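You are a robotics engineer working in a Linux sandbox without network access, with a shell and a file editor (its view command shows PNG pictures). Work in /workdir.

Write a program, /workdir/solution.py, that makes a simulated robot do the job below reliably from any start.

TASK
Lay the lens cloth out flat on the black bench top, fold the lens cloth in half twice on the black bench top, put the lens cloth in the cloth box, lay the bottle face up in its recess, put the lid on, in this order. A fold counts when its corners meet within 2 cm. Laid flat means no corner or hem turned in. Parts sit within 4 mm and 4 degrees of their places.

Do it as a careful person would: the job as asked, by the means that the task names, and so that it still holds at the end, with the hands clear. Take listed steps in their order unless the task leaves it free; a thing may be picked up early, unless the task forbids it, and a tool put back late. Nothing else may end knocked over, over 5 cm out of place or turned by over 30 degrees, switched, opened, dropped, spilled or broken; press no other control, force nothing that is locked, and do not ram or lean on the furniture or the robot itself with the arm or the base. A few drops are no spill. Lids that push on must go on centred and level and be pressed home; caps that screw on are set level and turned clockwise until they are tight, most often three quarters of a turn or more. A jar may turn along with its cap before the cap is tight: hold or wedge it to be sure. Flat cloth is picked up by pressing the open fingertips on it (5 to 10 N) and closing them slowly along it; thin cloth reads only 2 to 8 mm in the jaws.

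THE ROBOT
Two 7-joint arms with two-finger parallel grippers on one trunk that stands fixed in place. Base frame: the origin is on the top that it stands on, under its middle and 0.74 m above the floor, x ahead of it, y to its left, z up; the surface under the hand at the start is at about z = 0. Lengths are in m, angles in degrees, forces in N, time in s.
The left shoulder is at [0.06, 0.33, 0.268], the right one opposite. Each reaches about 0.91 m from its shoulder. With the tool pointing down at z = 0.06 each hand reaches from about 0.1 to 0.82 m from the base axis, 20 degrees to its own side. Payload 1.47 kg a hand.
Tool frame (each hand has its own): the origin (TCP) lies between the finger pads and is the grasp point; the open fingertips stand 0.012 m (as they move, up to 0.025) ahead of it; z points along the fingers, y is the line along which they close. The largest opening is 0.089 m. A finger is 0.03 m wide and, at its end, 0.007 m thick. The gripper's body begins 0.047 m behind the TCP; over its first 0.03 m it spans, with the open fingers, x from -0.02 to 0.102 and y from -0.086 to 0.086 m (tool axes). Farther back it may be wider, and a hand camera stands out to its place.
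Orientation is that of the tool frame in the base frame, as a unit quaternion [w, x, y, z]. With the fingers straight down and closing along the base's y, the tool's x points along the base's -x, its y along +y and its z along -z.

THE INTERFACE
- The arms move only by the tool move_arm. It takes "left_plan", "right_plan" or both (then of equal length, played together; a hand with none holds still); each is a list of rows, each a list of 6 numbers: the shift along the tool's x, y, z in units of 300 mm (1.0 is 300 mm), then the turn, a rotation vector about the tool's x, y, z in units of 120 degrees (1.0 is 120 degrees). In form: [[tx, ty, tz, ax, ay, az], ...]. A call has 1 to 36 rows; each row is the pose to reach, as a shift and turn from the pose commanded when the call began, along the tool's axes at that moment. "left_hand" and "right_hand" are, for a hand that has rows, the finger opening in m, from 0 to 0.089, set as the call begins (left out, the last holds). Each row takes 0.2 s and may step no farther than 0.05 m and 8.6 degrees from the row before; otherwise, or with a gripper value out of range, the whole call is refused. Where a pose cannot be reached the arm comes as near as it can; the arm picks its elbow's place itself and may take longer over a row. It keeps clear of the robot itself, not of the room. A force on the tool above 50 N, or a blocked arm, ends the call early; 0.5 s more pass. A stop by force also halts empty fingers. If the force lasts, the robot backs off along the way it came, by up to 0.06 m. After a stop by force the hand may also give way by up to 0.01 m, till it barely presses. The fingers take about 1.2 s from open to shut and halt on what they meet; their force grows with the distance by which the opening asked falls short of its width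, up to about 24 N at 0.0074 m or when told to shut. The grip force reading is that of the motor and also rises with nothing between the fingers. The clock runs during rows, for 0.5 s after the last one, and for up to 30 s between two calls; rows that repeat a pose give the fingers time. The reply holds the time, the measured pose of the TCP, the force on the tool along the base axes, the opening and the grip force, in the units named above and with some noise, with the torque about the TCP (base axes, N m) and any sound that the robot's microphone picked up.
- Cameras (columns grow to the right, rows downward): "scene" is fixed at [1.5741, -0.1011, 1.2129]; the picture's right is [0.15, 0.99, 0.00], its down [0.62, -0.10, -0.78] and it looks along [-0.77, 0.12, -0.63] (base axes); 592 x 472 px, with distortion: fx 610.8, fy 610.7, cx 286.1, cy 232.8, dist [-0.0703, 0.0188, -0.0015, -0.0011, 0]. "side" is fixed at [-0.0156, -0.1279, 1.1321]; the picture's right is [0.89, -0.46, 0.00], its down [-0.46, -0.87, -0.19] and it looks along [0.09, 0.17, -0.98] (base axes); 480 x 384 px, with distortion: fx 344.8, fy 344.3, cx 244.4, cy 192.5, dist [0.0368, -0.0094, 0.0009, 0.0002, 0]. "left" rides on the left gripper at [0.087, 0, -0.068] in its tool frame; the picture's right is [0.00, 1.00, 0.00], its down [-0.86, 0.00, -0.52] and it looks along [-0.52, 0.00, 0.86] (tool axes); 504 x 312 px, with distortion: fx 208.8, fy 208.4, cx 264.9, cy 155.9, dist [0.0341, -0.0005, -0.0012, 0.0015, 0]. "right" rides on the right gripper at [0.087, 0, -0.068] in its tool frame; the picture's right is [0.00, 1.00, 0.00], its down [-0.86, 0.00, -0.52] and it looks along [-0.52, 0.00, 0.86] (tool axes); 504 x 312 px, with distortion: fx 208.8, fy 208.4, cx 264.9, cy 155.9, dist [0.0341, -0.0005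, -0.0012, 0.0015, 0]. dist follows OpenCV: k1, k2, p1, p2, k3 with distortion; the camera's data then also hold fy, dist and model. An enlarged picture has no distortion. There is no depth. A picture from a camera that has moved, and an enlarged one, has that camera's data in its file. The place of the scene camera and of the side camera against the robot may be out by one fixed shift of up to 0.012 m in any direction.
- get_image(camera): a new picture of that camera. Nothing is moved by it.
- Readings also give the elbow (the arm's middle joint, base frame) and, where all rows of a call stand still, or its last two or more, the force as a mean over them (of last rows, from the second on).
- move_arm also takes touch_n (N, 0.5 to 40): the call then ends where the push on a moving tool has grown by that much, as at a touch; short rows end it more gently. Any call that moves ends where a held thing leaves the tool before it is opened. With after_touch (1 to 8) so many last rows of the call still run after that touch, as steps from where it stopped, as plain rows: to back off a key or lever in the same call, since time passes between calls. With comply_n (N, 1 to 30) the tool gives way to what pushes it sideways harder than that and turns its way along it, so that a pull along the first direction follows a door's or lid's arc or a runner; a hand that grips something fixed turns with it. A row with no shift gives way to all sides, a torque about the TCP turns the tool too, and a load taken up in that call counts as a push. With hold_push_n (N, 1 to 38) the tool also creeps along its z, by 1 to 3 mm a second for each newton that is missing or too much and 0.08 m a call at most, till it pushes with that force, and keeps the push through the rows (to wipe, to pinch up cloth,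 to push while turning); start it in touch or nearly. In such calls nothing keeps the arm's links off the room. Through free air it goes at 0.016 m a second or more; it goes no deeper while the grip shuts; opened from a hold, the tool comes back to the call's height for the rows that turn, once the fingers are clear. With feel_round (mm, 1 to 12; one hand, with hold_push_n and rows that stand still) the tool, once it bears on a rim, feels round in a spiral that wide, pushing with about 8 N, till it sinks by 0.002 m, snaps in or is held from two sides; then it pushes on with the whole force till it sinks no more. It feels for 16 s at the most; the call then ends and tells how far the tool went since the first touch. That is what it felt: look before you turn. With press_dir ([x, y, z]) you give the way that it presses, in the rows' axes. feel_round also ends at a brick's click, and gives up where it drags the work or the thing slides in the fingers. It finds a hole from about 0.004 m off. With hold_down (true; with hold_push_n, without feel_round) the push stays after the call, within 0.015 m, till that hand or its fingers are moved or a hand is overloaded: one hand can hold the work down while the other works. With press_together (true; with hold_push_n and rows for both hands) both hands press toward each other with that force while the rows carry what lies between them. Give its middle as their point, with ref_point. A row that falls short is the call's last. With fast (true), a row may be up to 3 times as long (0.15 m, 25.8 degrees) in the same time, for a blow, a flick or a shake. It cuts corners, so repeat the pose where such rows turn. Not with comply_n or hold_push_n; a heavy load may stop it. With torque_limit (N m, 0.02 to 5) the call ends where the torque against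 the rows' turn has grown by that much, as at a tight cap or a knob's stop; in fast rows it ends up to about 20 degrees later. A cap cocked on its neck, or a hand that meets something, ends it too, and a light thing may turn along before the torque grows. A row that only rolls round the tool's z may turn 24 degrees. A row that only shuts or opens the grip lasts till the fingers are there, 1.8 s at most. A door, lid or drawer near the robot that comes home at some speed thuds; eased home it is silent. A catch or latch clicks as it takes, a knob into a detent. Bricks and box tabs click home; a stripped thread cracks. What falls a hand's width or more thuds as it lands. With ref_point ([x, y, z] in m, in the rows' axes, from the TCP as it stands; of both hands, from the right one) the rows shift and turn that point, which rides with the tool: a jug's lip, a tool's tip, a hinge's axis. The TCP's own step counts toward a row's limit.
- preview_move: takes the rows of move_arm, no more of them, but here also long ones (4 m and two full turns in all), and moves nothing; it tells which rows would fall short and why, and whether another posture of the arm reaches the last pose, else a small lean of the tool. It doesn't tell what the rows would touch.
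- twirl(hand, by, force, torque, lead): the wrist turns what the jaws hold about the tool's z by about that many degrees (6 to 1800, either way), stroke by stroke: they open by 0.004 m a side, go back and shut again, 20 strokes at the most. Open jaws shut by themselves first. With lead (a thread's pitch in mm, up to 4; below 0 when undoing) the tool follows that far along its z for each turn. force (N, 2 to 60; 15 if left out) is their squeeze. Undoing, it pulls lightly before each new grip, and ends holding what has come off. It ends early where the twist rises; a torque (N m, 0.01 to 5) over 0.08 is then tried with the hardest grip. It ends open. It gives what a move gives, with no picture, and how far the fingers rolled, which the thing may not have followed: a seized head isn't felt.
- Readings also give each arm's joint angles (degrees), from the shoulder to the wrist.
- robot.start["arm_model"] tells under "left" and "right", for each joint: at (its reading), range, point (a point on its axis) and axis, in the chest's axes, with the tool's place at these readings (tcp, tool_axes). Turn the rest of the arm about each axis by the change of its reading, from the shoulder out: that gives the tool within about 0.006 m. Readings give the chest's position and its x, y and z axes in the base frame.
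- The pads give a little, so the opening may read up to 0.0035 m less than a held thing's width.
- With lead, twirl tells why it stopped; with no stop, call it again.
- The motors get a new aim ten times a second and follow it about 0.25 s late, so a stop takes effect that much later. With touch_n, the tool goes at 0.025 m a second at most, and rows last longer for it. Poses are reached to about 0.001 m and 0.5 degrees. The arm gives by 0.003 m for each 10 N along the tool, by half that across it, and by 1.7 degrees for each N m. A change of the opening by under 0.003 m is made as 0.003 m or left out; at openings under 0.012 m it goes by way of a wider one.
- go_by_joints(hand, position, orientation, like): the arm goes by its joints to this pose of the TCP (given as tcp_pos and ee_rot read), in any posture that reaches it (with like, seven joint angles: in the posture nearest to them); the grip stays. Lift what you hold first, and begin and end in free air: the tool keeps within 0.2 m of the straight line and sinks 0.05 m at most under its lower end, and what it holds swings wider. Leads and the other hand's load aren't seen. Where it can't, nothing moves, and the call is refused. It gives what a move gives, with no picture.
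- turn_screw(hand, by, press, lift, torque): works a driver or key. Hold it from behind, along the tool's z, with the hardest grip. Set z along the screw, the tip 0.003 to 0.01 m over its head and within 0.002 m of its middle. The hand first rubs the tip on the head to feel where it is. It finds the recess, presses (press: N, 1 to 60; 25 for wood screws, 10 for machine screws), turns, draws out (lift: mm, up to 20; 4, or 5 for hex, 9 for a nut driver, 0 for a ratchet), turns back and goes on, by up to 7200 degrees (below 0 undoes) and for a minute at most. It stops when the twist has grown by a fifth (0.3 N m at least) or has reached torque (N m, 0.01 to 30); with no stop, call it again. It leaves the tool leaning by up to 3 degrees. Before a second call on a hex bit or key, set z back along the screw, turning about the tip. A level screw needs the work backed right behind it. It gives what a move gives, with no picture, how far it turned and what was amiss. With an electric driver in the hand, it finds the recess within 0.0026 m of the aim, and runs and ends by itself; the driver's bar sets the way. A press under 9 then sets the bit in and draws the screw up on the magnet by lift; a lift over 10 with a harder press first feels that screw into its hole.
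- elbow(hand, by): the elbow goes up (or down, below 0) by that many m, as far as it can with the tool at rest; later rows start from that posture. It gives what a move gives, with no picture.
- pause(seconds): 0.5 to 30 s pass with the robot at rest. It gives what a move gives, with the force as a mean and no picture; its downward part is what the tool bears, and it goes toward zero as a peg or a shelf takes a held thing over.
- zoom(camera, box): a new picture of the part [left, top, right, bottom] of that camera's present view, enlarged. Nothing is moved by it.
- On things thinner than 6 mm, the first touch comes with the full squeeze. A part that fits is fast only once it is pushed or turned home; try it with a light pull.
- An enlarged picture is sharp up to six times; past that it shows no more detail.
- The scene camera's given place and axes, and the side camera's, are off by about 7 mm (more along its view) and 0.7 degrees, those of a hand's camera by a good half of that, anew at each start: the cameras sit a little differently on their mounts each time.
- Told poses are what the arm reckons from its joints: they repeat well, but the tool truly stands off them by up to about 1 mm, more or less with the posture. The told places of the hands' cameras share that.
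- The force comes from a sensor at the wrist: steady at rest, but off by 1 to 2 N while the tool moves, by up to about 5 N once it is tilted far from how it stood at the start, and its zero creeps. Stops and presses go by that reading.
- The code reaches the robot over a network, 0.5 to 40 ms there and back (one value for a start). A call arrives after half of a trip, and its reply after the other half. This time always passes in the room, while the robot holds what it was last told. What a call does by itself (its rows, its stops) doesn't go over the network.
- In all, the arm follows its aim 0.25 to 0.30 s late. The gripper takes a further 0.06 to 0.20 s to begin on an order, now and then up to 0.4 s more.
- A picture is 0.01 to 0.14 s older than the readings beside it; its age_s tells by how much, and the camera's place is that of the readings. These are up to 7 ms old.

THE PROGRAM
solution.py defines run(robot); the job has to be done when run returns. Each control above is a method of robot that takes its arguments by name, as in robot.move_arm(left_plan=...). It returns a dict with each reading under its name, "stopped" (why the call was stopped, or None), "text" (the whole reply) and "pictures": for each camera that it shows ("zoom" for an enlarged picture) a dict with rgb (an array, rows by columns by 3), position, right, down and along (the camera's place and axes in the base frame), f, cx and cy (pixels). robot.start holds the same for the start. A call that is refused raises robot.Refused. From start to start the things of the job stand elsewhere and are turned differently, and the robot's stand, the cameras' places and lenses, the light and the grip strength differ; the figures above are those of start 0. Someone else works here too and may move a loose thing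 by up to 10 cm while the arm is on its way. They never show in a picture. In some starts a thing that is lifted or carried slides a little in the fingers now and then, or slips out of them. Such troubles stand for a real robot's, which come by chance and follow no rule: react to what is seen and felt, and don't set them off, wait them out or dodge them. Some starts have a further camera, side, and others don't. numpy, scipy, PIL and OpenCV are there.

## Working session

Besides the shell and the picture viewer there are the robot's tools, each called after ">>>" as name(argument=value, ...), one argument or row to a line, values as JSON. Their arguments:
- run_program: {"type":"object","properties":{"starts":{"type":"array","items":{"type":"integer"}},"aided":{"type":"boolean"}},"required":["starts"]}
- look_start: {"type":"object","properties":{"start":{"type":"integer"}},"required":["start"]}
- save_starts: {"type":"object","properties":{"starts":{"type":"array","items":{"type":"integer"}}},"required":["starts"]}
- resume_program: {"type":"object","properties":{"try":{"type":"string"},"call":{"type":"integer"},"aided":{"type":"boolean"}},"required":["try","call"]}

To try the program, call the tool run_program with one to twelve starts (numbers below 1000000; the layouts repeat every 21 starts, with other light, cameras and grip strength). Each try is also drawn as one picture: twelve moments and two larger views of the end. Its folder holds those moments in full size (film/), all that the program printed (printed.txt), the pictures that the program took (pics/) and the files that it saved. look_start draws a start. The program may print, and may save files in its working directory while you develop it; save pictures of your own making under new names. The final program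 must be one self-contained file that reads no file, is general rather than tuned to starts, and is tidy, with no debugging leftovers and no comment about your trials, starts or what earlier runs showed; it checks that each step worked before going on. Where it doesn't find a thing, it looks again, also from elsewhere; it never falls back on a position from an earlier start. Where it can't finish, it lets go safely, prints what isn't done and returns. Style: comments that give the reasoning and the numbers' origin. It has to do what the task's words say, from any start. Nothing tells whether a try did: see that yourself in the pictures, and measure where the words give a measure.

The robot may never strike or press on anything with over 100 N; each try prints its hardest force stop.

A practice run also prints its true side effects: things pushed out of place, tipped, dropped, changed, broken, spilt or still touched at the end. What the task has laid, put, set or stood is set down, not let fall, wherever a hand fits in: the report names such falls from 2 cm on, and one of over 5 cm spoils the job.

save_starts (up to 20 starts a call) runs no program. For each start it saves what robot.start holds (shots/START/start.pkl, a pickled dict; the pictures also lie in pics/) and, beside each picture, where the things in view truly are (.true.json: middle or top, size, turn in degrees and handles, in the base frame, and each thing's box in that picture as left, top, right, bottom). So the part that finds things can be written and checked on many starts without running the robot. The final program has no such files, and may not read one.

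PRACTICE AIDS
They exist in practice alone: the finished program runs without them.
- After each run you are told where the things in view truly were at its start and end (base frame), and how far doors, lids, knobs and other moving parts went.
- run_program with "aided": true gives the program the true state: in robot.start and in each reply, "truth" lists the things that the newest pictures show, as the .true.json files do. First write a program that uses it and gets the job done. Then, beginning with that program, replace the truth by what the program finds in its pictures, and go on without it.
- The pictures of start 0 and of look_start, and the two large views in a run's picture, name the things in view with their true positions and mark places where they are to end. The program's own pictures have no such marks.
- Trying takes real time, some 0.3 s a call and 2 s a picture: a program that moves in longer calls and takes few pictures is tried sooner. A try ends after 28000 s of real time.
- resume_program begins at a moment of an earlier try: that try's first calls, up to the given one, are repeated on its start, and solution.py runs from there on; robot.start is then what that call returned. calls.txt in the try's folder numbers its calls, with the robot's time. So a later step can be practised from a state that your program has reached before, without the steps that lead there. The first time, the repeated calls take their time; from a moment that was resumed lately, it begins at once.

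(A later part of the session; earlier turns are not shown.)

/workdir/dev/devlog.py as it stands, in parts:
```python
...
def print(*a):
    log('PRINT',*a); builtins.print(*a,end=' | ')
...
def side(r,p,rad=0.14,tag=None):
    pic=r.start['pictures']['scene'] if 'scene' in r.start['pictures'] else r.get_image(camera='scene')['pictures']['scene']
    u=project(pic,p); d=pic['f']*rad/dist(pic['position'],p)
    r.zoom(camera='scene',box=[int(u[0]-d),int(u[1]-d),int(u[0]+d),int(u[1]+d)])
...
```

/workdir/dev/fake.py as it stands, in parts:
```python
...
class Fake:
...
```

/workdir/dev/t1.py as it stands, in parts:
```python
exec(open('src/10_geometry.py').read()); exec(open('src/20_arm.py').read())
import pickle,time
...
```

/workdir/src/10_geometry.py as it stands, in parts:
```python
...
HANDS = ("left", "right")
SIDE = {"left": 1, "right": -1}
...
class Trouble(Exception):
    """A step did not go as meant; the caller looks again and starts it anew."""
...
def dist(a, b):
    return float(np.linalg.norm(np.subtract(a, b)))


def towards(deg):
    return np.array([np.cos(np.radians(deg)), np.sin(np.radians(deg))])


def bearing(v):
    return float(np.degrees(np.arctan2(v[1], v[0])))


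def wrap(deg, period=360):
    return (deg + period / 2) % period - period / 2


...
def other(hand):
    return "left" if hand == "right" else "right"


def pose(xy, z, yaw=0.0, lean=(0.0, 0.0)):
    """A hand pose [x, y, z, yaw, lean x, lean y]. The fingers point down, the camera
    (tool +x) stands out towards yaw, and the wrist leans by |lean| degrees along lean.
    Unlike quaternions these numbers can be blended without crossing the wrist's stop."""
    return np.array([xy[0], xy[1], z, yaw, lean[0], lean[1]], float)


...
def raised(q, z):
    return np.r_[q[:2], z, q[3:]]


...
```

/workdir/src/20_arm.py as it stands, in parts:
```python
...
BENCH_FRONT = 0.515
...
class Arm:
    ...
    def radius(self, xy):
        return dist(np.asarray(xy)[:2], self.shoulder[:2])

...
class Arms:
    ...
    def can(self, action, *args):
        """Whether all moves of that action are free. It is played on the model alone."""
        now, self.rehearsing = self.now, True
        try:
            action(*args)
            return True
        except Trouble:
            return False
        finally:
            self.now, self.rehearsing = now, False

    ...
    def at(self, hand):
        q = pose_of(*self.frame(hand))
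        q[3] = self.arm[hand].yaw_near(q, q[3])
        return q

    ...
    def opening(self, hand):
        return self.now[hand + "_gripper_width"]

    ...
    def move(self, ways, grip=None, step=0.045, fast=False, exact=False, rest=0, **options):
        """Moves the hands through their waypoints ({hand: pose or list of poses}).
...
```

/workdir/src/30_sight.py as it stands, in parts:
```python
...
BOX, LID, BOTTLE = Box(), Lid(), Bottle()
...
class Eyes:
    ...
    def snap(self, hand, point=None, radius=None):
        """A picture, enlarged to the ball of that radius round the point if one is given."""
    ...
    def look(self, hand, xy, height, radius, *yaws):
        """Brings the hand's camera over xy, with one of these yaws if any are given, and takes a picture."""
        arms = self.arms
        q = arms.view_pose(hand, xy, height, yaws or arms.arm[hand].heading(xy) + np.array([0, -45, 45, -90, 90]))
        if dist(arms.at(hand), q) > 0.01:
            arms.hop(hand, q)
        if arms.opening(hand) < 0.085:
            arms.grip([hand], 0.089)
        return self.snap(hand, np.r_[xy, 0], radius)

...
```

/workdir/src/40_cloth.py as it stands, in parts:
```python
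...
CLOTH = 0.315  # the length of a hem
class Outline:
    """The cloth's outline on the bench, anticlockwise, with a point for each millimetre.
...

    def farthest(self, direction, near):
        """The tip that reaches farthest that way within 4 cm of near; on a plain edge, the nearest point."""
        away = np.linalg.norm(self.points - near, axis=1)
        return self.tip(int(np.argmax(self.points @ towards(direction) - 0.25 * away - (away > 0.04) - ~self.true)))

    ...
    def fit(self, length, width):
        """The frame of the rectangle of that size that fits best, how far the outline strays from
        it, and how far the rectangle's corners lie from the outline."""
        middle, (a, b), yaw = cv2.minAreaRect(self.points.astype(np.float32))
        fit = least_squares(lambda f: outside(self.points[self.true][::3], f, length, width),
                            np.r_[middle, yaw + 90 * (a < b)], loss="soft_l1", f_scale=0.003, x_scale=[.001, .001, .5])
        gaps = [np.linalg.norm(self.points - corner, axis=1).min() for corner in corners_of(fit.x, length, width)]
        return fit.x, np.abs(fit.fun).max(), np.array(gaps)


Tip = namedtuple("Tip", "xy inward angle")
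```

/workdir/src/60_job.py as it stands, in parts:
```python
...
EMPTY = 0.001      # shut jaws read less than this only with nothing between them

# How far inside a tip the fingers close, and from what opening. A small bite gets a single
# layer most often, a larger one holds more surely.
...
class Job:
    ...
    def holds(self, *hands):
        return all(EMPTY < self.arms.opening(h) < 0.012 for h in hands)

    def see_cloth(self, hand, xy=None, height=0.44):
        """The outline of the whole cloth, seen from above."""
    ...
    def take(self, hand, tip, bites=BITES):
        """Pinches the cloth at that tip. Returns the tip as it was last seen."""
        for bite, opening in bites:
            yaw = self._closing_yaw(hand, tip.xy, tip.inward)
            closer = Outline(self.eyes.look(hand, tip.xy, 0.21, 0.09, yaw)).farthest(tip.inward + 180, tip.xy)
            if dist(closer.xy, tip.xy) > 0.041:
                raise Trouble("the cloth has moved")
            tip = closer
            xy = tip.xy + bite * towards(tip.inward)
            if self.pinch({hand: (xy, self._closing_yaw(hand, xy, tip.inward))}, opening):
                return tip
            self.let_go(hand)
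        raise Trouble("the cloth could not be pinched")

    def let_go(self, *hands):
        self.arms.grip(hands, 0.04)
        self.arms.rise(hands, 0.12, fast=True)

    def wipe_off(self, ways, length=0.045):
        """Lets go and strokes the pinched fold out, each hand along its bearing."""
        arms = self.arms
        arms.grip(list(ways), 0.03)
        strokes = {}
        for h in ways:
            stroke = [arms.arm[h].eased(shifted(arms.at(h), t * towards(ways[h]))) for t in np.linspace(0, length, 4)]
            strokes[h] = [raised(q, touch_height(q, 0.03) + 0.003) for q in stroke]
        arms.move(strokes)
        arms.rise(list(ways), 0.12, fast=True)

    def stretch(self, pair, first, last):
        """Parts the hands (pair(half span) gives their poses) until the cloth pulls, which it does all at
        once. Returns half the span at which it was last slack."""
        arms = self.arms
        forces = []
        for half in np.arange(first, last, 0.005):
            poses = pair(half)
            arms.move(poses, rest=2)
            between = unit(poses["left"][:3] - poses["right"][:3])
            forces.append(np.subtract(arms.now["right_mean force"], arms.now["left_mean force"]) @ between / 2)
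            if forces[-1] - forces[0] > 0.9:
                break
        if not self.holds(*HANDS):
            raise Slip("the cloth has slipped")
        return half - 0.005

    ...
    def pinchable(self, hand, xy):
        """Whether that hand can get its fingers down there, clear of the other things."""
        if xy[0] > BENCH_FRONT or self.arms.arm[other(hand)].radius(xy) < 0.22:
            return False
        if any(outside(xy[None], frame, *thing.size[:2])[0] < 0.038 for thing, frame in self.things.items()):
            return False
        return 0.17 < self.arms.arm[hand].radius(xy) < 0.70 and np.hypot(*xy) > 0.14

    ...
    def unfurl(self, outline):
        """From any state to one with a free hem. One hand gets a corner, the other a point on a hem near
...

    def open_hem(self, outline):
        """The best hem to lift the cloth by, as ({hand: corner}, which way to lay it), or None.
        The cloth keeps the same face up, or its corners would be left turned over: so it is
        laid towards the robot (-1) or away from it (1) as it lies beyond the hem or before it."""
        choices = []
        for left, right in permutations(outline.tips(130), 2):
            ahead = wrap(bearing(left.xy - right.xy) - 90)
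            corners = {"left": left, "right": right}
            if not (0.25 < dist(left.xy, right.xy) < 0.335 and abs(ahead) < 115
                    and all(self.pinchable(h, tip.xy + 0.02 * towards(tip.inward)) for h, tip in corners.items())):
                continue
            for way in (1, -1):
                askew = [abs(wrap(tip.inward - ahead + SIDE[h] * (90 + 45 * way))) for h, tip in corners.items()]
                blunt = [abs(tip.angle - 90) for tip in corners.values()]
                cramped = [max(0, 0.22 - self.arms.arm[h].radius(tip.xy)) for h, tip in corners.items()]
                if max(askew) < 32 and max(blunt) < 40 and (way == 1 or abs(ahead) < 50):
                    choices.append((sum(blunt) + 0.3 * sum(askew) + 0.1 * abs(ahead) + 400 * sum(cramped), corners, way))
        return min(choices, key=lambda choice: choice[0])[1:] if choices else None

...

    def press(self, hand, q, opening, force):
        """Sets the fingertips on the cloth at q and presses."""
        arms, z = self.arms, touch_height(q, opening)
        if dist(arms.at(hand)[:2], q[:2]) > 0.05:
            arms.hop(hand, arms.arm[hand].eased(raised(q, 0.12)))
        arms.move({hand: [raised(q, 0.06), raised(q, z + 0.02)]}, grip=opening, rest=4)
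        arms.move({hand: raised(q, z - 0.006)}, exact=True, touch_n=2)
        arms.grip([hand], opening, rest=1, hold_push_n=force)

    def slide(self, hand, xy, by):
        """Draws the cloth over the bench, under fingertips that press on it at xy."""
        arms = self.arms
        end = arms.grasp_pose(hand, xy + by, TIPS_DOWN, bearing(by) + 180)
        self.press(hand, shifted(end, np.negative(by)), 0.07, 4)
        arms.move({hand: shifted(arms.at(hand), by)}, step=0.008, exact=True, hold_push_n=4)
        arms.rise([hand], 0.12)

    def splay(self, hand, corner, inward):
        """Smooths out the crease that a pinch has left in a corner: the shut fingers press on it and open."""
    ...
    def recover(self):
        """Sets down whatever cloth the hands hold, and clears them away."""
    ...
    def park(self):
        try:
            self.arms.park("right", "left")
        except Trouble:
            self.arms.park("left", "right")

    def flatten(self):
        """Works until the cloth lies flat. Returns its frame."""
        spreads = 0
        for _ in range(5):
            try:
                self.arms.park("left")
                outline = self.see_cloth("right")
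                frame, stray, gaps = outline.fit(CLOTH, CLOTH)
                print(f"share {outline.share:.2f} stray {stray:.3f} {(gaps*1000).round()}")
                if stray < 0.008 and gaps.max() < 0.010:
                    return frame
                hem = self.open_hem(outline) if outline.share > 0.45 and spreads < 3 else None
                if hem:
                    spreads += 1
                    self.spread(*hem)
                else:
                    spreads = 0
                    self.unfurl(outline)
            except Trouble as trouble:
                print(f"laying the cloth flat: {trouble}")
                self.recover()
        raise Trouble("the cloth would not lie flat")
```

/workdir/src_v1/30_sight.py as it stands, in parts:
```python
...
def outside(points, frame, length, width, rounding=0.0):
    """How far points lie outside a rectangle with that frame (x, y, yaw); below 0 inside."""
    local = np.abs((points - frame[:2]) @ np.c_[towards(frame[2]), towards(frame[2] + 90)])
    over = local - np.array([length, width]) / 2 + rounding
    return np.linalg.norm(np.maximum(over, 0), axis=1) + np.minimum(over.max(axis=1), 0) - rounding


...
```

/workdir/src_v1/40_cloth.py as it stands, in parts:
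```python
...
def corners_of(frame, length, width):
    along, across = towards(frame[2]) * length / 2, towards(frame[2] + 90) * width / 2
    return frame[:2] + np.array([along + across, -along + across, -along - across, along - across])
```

View /workdir/tmp/m.png

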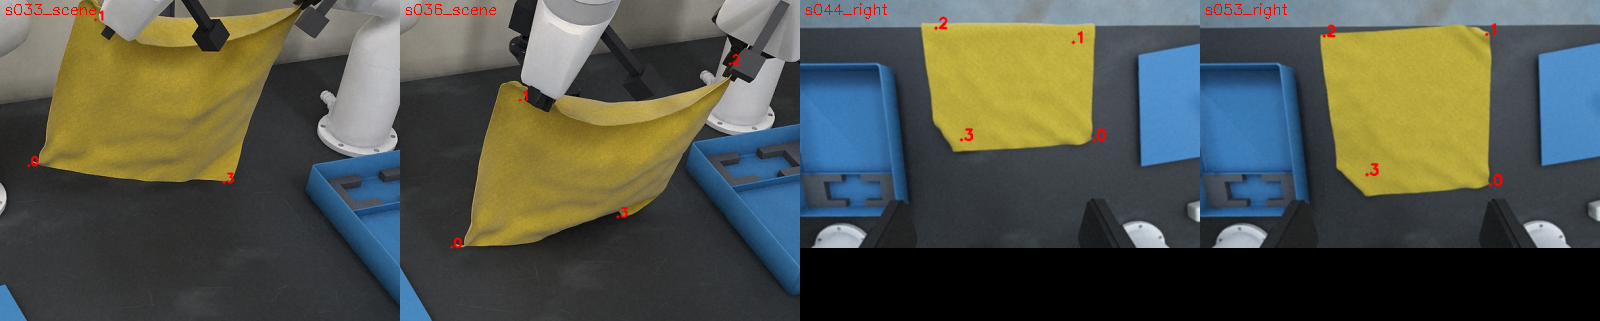

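```bash
cd /workdir && python3 - <<'E'
p='src/60_job.py'; s=open(p).read()

s=s.replace('''        return all(EMPTY < self.arms.opening(h) < 0.012 for h in hands)''','''        return self.arms.rehearsing or all(EMPTY < self.arms.opening(h) < 0.012 for h in hands)''')
old=s[s.index('            closer = Outline(self.eyes.look(hand, tip.xy, 0.21'):s.index('            xy = tip.xy + bite * towards(tip.inward)')]
new='''            view = self.eyes.look(hand, tip.xy, 0.21, 0.09, yaw)
            if not self.arms.rehearsing:
                closer = Outline(view).farthest(tip.inward + 180, tip.xy)
                if dist(closer.xy, tip.xy) > 0.041:
                    raise Trouble("the cloth has moved")
                tip = closer if abs(wrap(closer.inward - tip.inward)) < 25 else closer._replace(inward=tip.inward)
'''
s=s.replace(old,new)
s=s.replace('''            arms.move(poses, rest=2)
''','''            arms.move(poses, rest=2)
            if arms.rehearsing:
                continue
''')

old=s[s.index('    def open_hem(self, outline):'):s.index('    def press(self, hand, q')]
new='''    def hems(self, outline):
        """The hems to lift the cloth by, the best first, each as ({hand: corner}, way). The cloth keeps the
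        same face up, or the pinched corners would be left turned over: so it is laid towards the robot
        (way -1) or away from it (way 1) as it lies beyond the hem or before it."""
        nearly_flat = outline.share > 0.88
        if nearly_flat:
            frame, _, gaps = outline.fit(CLOTH, CLOTH)
            tips = [Tip(outline.nearest(corner), bearing(frame[:2] - corner), 90 + 1000 * gap)
                    for corner, gap in zip(corners_of(frame, CLOTH, CLOTH), gaps)]
        else:
            tips = [tip for tip in outline.tips(130) if tip.angle > 50]
        flaws = [abs(tip.angle - 90) for tip in tips]
        choices = []
        for (i, left), (k, right) in permutations(enumerate(tips), 2):
            ahead = wrap(bearing(left.xy - right.xy) - 90)
            corners = {"left": left, "right": right}
            if not (0.22 + 0.03 * (not nearly_flat) < dist(left.xy, right.xy) < 0.335 and abs(ahead) < 115
                    and all(self.pinchable(h, tip.xy + 0.02 * towards(tip.inward)) for h, tip in corners.items())):
                continue
            cramped = sum(max(0, 0.22 - self.arms.arm[h].radius(tip.xy)) for h, tip in corners.items())
            for way in (1, -1):
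                askew = [abs(wrap(tip.inward - ahead + SIDE[h] * (90 + 45 * way))) for h, tip in corners.items()]
                # laid away from the robot, the free corners do not pass over the bench's edge and keep their flaws
                kept = 15 + 0.7 * nearly_flat * (sum(flaws) - flaws[i] - flaws[k]) if way == 1 else 0
                if max(askew) < 32:
                    choices.append((flaws[i] + flaws[k] + kept + 0.3 * sum(askew) + 0.05 * abs(ahead) + 400 * cramped, corners, way))
        return [choice[1:] for choice in sorted(choices, key=lambda choice: choice[0])]

    def spread(self, corners, way):
        """Lifts the cloth by two corners so that it hangs open, and lays it down."""
        arms = self.arms
        yaws = {}
        self.park()
        for hand in sorted(HANDS, key=lambda h: corners[h].xy[0]):
            inward = self.take(hand, corners[hand]).inward
            yaws[hand] = arms.at(hand)[3] + wrap(-SIDE[hand] * (90 + 45 * way) - inward)
        x, y = self.place

        def pair(half, ahead=0.05, z=0.345):
            # close to the shoulders the wrists lean forward, side by side
            lean = np.clip((0.06 - ahead) * 700 * z, 0, 42)
            return {h: pose((x + ahead, y + half * SIDE[h]), z, yaws[h], (lean, 0)) for h in HANDS}

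        def go(*stops, **options):
            arms.move({h: [pair(half, *stop)[h] for stop in stops] for h in HANDS}, **options)

        # the hem swings round its middle, so that the hands keep their distance
        askew = bearing(arms.at("left")[:2] - arms.at("right")[:2]) - 90
        halfway = {h: (raised(arms.at(h), 0.09) + pair(0.12, 0.04, 0.2)[h]) / 2 for h in HANDS}
        middle = (halfway["left"][:2] + halfway["right"][:2]) / 2
        arms.move({h: [raised(arms.at(h), 0.09), np.r_[middle + 0.13 * towards(askew / 2 + 90 * SIDE[h]), halfway[h][2:]],
                       pair(0.12, 0.04, 0.2)[h], pair(0.115)[h]] for h in HANDS})
        half = self.stretch(pair, 0.115, 0.155)
        if way == 1:
            # The lower hem touches down at the square's other side. From there the hands come down at
            # 45 degrees, so the cloth is laid without sliding, and at the end they draw it just taut.
            go((-0.175, 0.335), step=0.025, rest=4)
            go((-0.15, 0.305), (0.10, 0.05), (0.125, 0.032), step=0.035)
        else:
            # The cloth is let down before the bench and drawn up over its edge, which turns out what is turned under.
            go((0.215, 0.345), step=0.025, rest=3)
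            go((0.215, 0.13), (0.15, 0.07), (-0.02, 0.045), (OUT - 0.135, 0.032), step=0.03)
        outward = {h: SIDE[h] * (90 - 45 * way) for h in HANDS}
        if arms.can(self.wipe_off, outward):
            self.wipe_off(outward)
        else:
            self.let_go(*HANDS)

'''
s=s.replace(old,new)
s=s.replace("def wipe_off(self, ways, length=0.045):","def wipe_off(self, ways):").replace("np.linspace(0, length, 4)","np.linspace(0, 0.035, 4)")
s=s.replace('''# How far inside a tip''','''OUT = 0.08         # a cloth that is drawn back over the bench's edge is first left so far out, away from the arms' columns

# How far inside a tip''')
old=s[s.index('    def flatten(self):'):]
new='''    def smooth(self, frame, gaps):
        """Splays the corners that fall a little short. Returns whether there were any."""
        done = False
        for corner, gap in zip(corners_of(frame, CLOTH, CLOTH), gaps):
            if 0.007 < gap < 0.032 and corner[0] < BENCH_FRONT + 0.005:
                for hand in HANDS[::1 if corner[1] > frame[1] else -1]:
                    self.arms.park(other(hand))
                    if self.arms.can(self.splay, hand, corner, bearing(frame[:2] - corner)):
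                        self.splay(hand, corner, bearing(frame[:2] - corner))
                        done = True
                        break
        return done

    def draw_in(self, outline):
        """Draws a cloth that hangs over the bench's edge back on to it."""
        across = np.abs(outline.points[:, 1] - outline.middle[1]) < 0.04
        near = np.array([outline.points[across, 0].min(), outline.middle[1]])
        back = np.clip(near[0] - self.place[0] + CLOTH / 2, 0.01, 0.12)
        hand = "left" if near[1] < 0 else "right"
        self.arms.park(other(hand))
        self.slide(hand, near + [0.05, 0], np.array([-back, 0]))

    def flatten(self):
        """Works until the cloth lies flat. Returns its frame."""
        spreads, smoothed = 0, 0
        for _ in range(24):
            try:
                self.arms.park("left")
                outline = self.see_cloth("right")
                frame, stray, gaps = outline.fit(CLOTH, CLOTH)
                print(f"share {outline.share:.2f} stray {stray:.3f} {(gaps*1000).round()}")
                overhangs = outline.points[:, 0].max() > BENCH_FRONT - 0.002
                if stray < 0.008 and gaps.max() < 0.010 and not overhangs:
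                    return frame
                if stray < 0.025 and smoothed < 2 - overhangs and self.smooth(frame, gaps):
                    smoothed += 1
                elif overhangs:
                    self.draw_in(outline)
                else:
                    smoothed = 0
                    self.park()
                    hems = self.hems(outline) if outline.share > 0.4 and (spreads < 4 or outline.share > 0.85) else []
                    hem = next((hem for hem in hems if self.arms.can(self.spread, *hem)), None)
                    if hem:
                        spreads += 1
                        print("way", hem[1], int(wrap(bearing(hem[0]["left"].xy - hem[0]["right"].xy) - 90)))
                        self.spread(*hem)
                    else:
                        spreads = 0
                        self.unfurl(outline)
            except Trouble as trouble:
                print(f"laying the cloth flat: {trouble}")
                self.recover()
        raise Trouble("the cloth would not lie flat")


'''
s=s.replace(old,new)
open(p,'w').write(s)

p='src/30_sight.py'; s=open(p).read()
s=s.replace("        return self.snap(hand, np.r_[xy, 0], radius)","        return None if arms.rehearsing else self.snap(hand, np.r_[xy, 0], radius)")
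open(p,'w').write(s)
p='src/20_arm.py'; s=open(p).read()
s=s.replace('''        now, self.rehearsing = self.now, True
''','''        before = self.now, self.rehearsing
        self.rehearsing = True
''').replace("            self.now, self.rehearsing = now, False","            self.now, self.rehearsing = before")
open(p,'w').write(s)
p='src/40_cloth.py'; s=open(p).read()
s=s.replace('''    def farthest(self''','''    def nearest(self, xy):
        return self.points[np.argmin(np.linalg.norm(self.points - xy, axis=1))]

    def farthest(self''')
old=s[s.index('        middle, (a, b), yaw = cv2.minAreaRect(self.points'):s.index('Tip = namedtuple')]
new='''        middle, (a, b), yaw = cv2.minAreaRect(self.points.astype(np.float32))
        on_bench = self.true & (self.points[:, 0] < BENCH_FRONT - 0.004)
        if (~on_bench).sum() > 100:  # a part hangs over the edge
            middle = (self.points[:, 0].min() + width / 2, middle[1])
        edge = self.points[on_bench if on_bench.sum() > 100 else slice(None)][::3]
        fit = least_squares(lambda f: outside(edge, f, length, width), np.r_[middle, yaw + 90 * (a < b)],
                            loss="soft_l1", f_scale=0.003, x_scale=[.001, .001, .5])
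        gaps = [dist(self.nearest(corner), corner) for corner in corners_of(fit.x, length, width)]
        return fit.x, np.abs(fit.fun).max(), np.array(gaps)


'''
s=s.replace(old,new)
open(p,'w').write(s)
E
cat > dev/t18.py <<'E'
exec(open('/workdir/dev/fake.py').read())
import time,traceback
for yb in (-0.17,-0.07,0.03,0.18):
    J=Job(Fake(verbose=False)); J.park(); J.things.update({BOX:np.array([0.305,yb+0.35,0])}); J.place=np.array([0.3475,min(0.04,yb+0.35-0.3025)])
    J.things[LID]=np.array([0.385,J.place[1]-0.345,0]); A=J.arms; A.rehearsing=True; now=A.now
    K=corners_of(np.r_[J.place,0],CLOTH,CLOTH); T=[Tip(k,bearing(J.place-k),90) for k in K]; N=['FL','NL','NR','FR']
    def tr(tag,f,*a):
        A.now=now; t0=time.time()
        try: f(*a)
        except Trouble as t: print(yb,tag,t,[(x.name) for x in traceback.extract_tb(t.__traceback__)][1:4],traceback.extract_tb(t.__traceback__)[1].line[:60])
    for l,r,way in ((0,3,1),(1,2,-1),(0,1,-1),(2,3,-1),(1,0,1),(3,2,1)):
        tr((N[l],N[r],way,[J.pinchable(h,T[i].xy+0.02*towards(T[i].inward)) for h,i in zip(HANDS,(l,r))]),J.spread,dict(left=T[l],right=T[r]),way)
    for i,out in ((0,0),(3,0),(1,0),(2,0),(1,OUT),(2,OUT)):
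        tr(('splay',N[i],out),J.splay,'left' if i<2 else 'right',K[i]+[out,0],T[i].inward)
    tr('slide',J.slide,'left' if J.place[1]<0 else 'right',J.place+[OUT-0.1075,0],np.array([-OUT,0]))
E
python3 dev/t18.py
```

```text
-0.17 ('NL', 'NR', -1, [np.True_, False]) the left arm has no room that way ['spread', 'take', 'pinch'] 
-0.17 ('FL', 'NL', -1, [np.True_, np.True_]) the right arm has no room that way ['spread', 'take', 'pinch'] 
-0.17 ('NR', 'FR', -1, [False, np.True_]) the right hand has no room at [ 0.51 -0.27] ['spread', 'take', 'look'] 
-0.17 ('NL', 'FL', 1, [np.True_, np.True_]) the left arm has no room that way ['spread', 'take', 'pinch'] 
-0.17 ('FR', 'NR', 1, [False, False]) the right arm has no room that way ['spread', 'take', 'pinch'] 
-0.07 ('NL', 'NR', -1, [np.True_, np.True_]) the left arm has no room that way ['spread', 'take', 'pinch'] 
-0.07 ('FL', 'NL', -1, [np.True_, np.True_]) the right arm has no room that way ['spread', 'take', 'pinch'] 
-0.07 ('NL', 'FL', 1, [np.True_, np.True_]) the left arm has no room that way ['spread', 'take', 'pinch'] 
```

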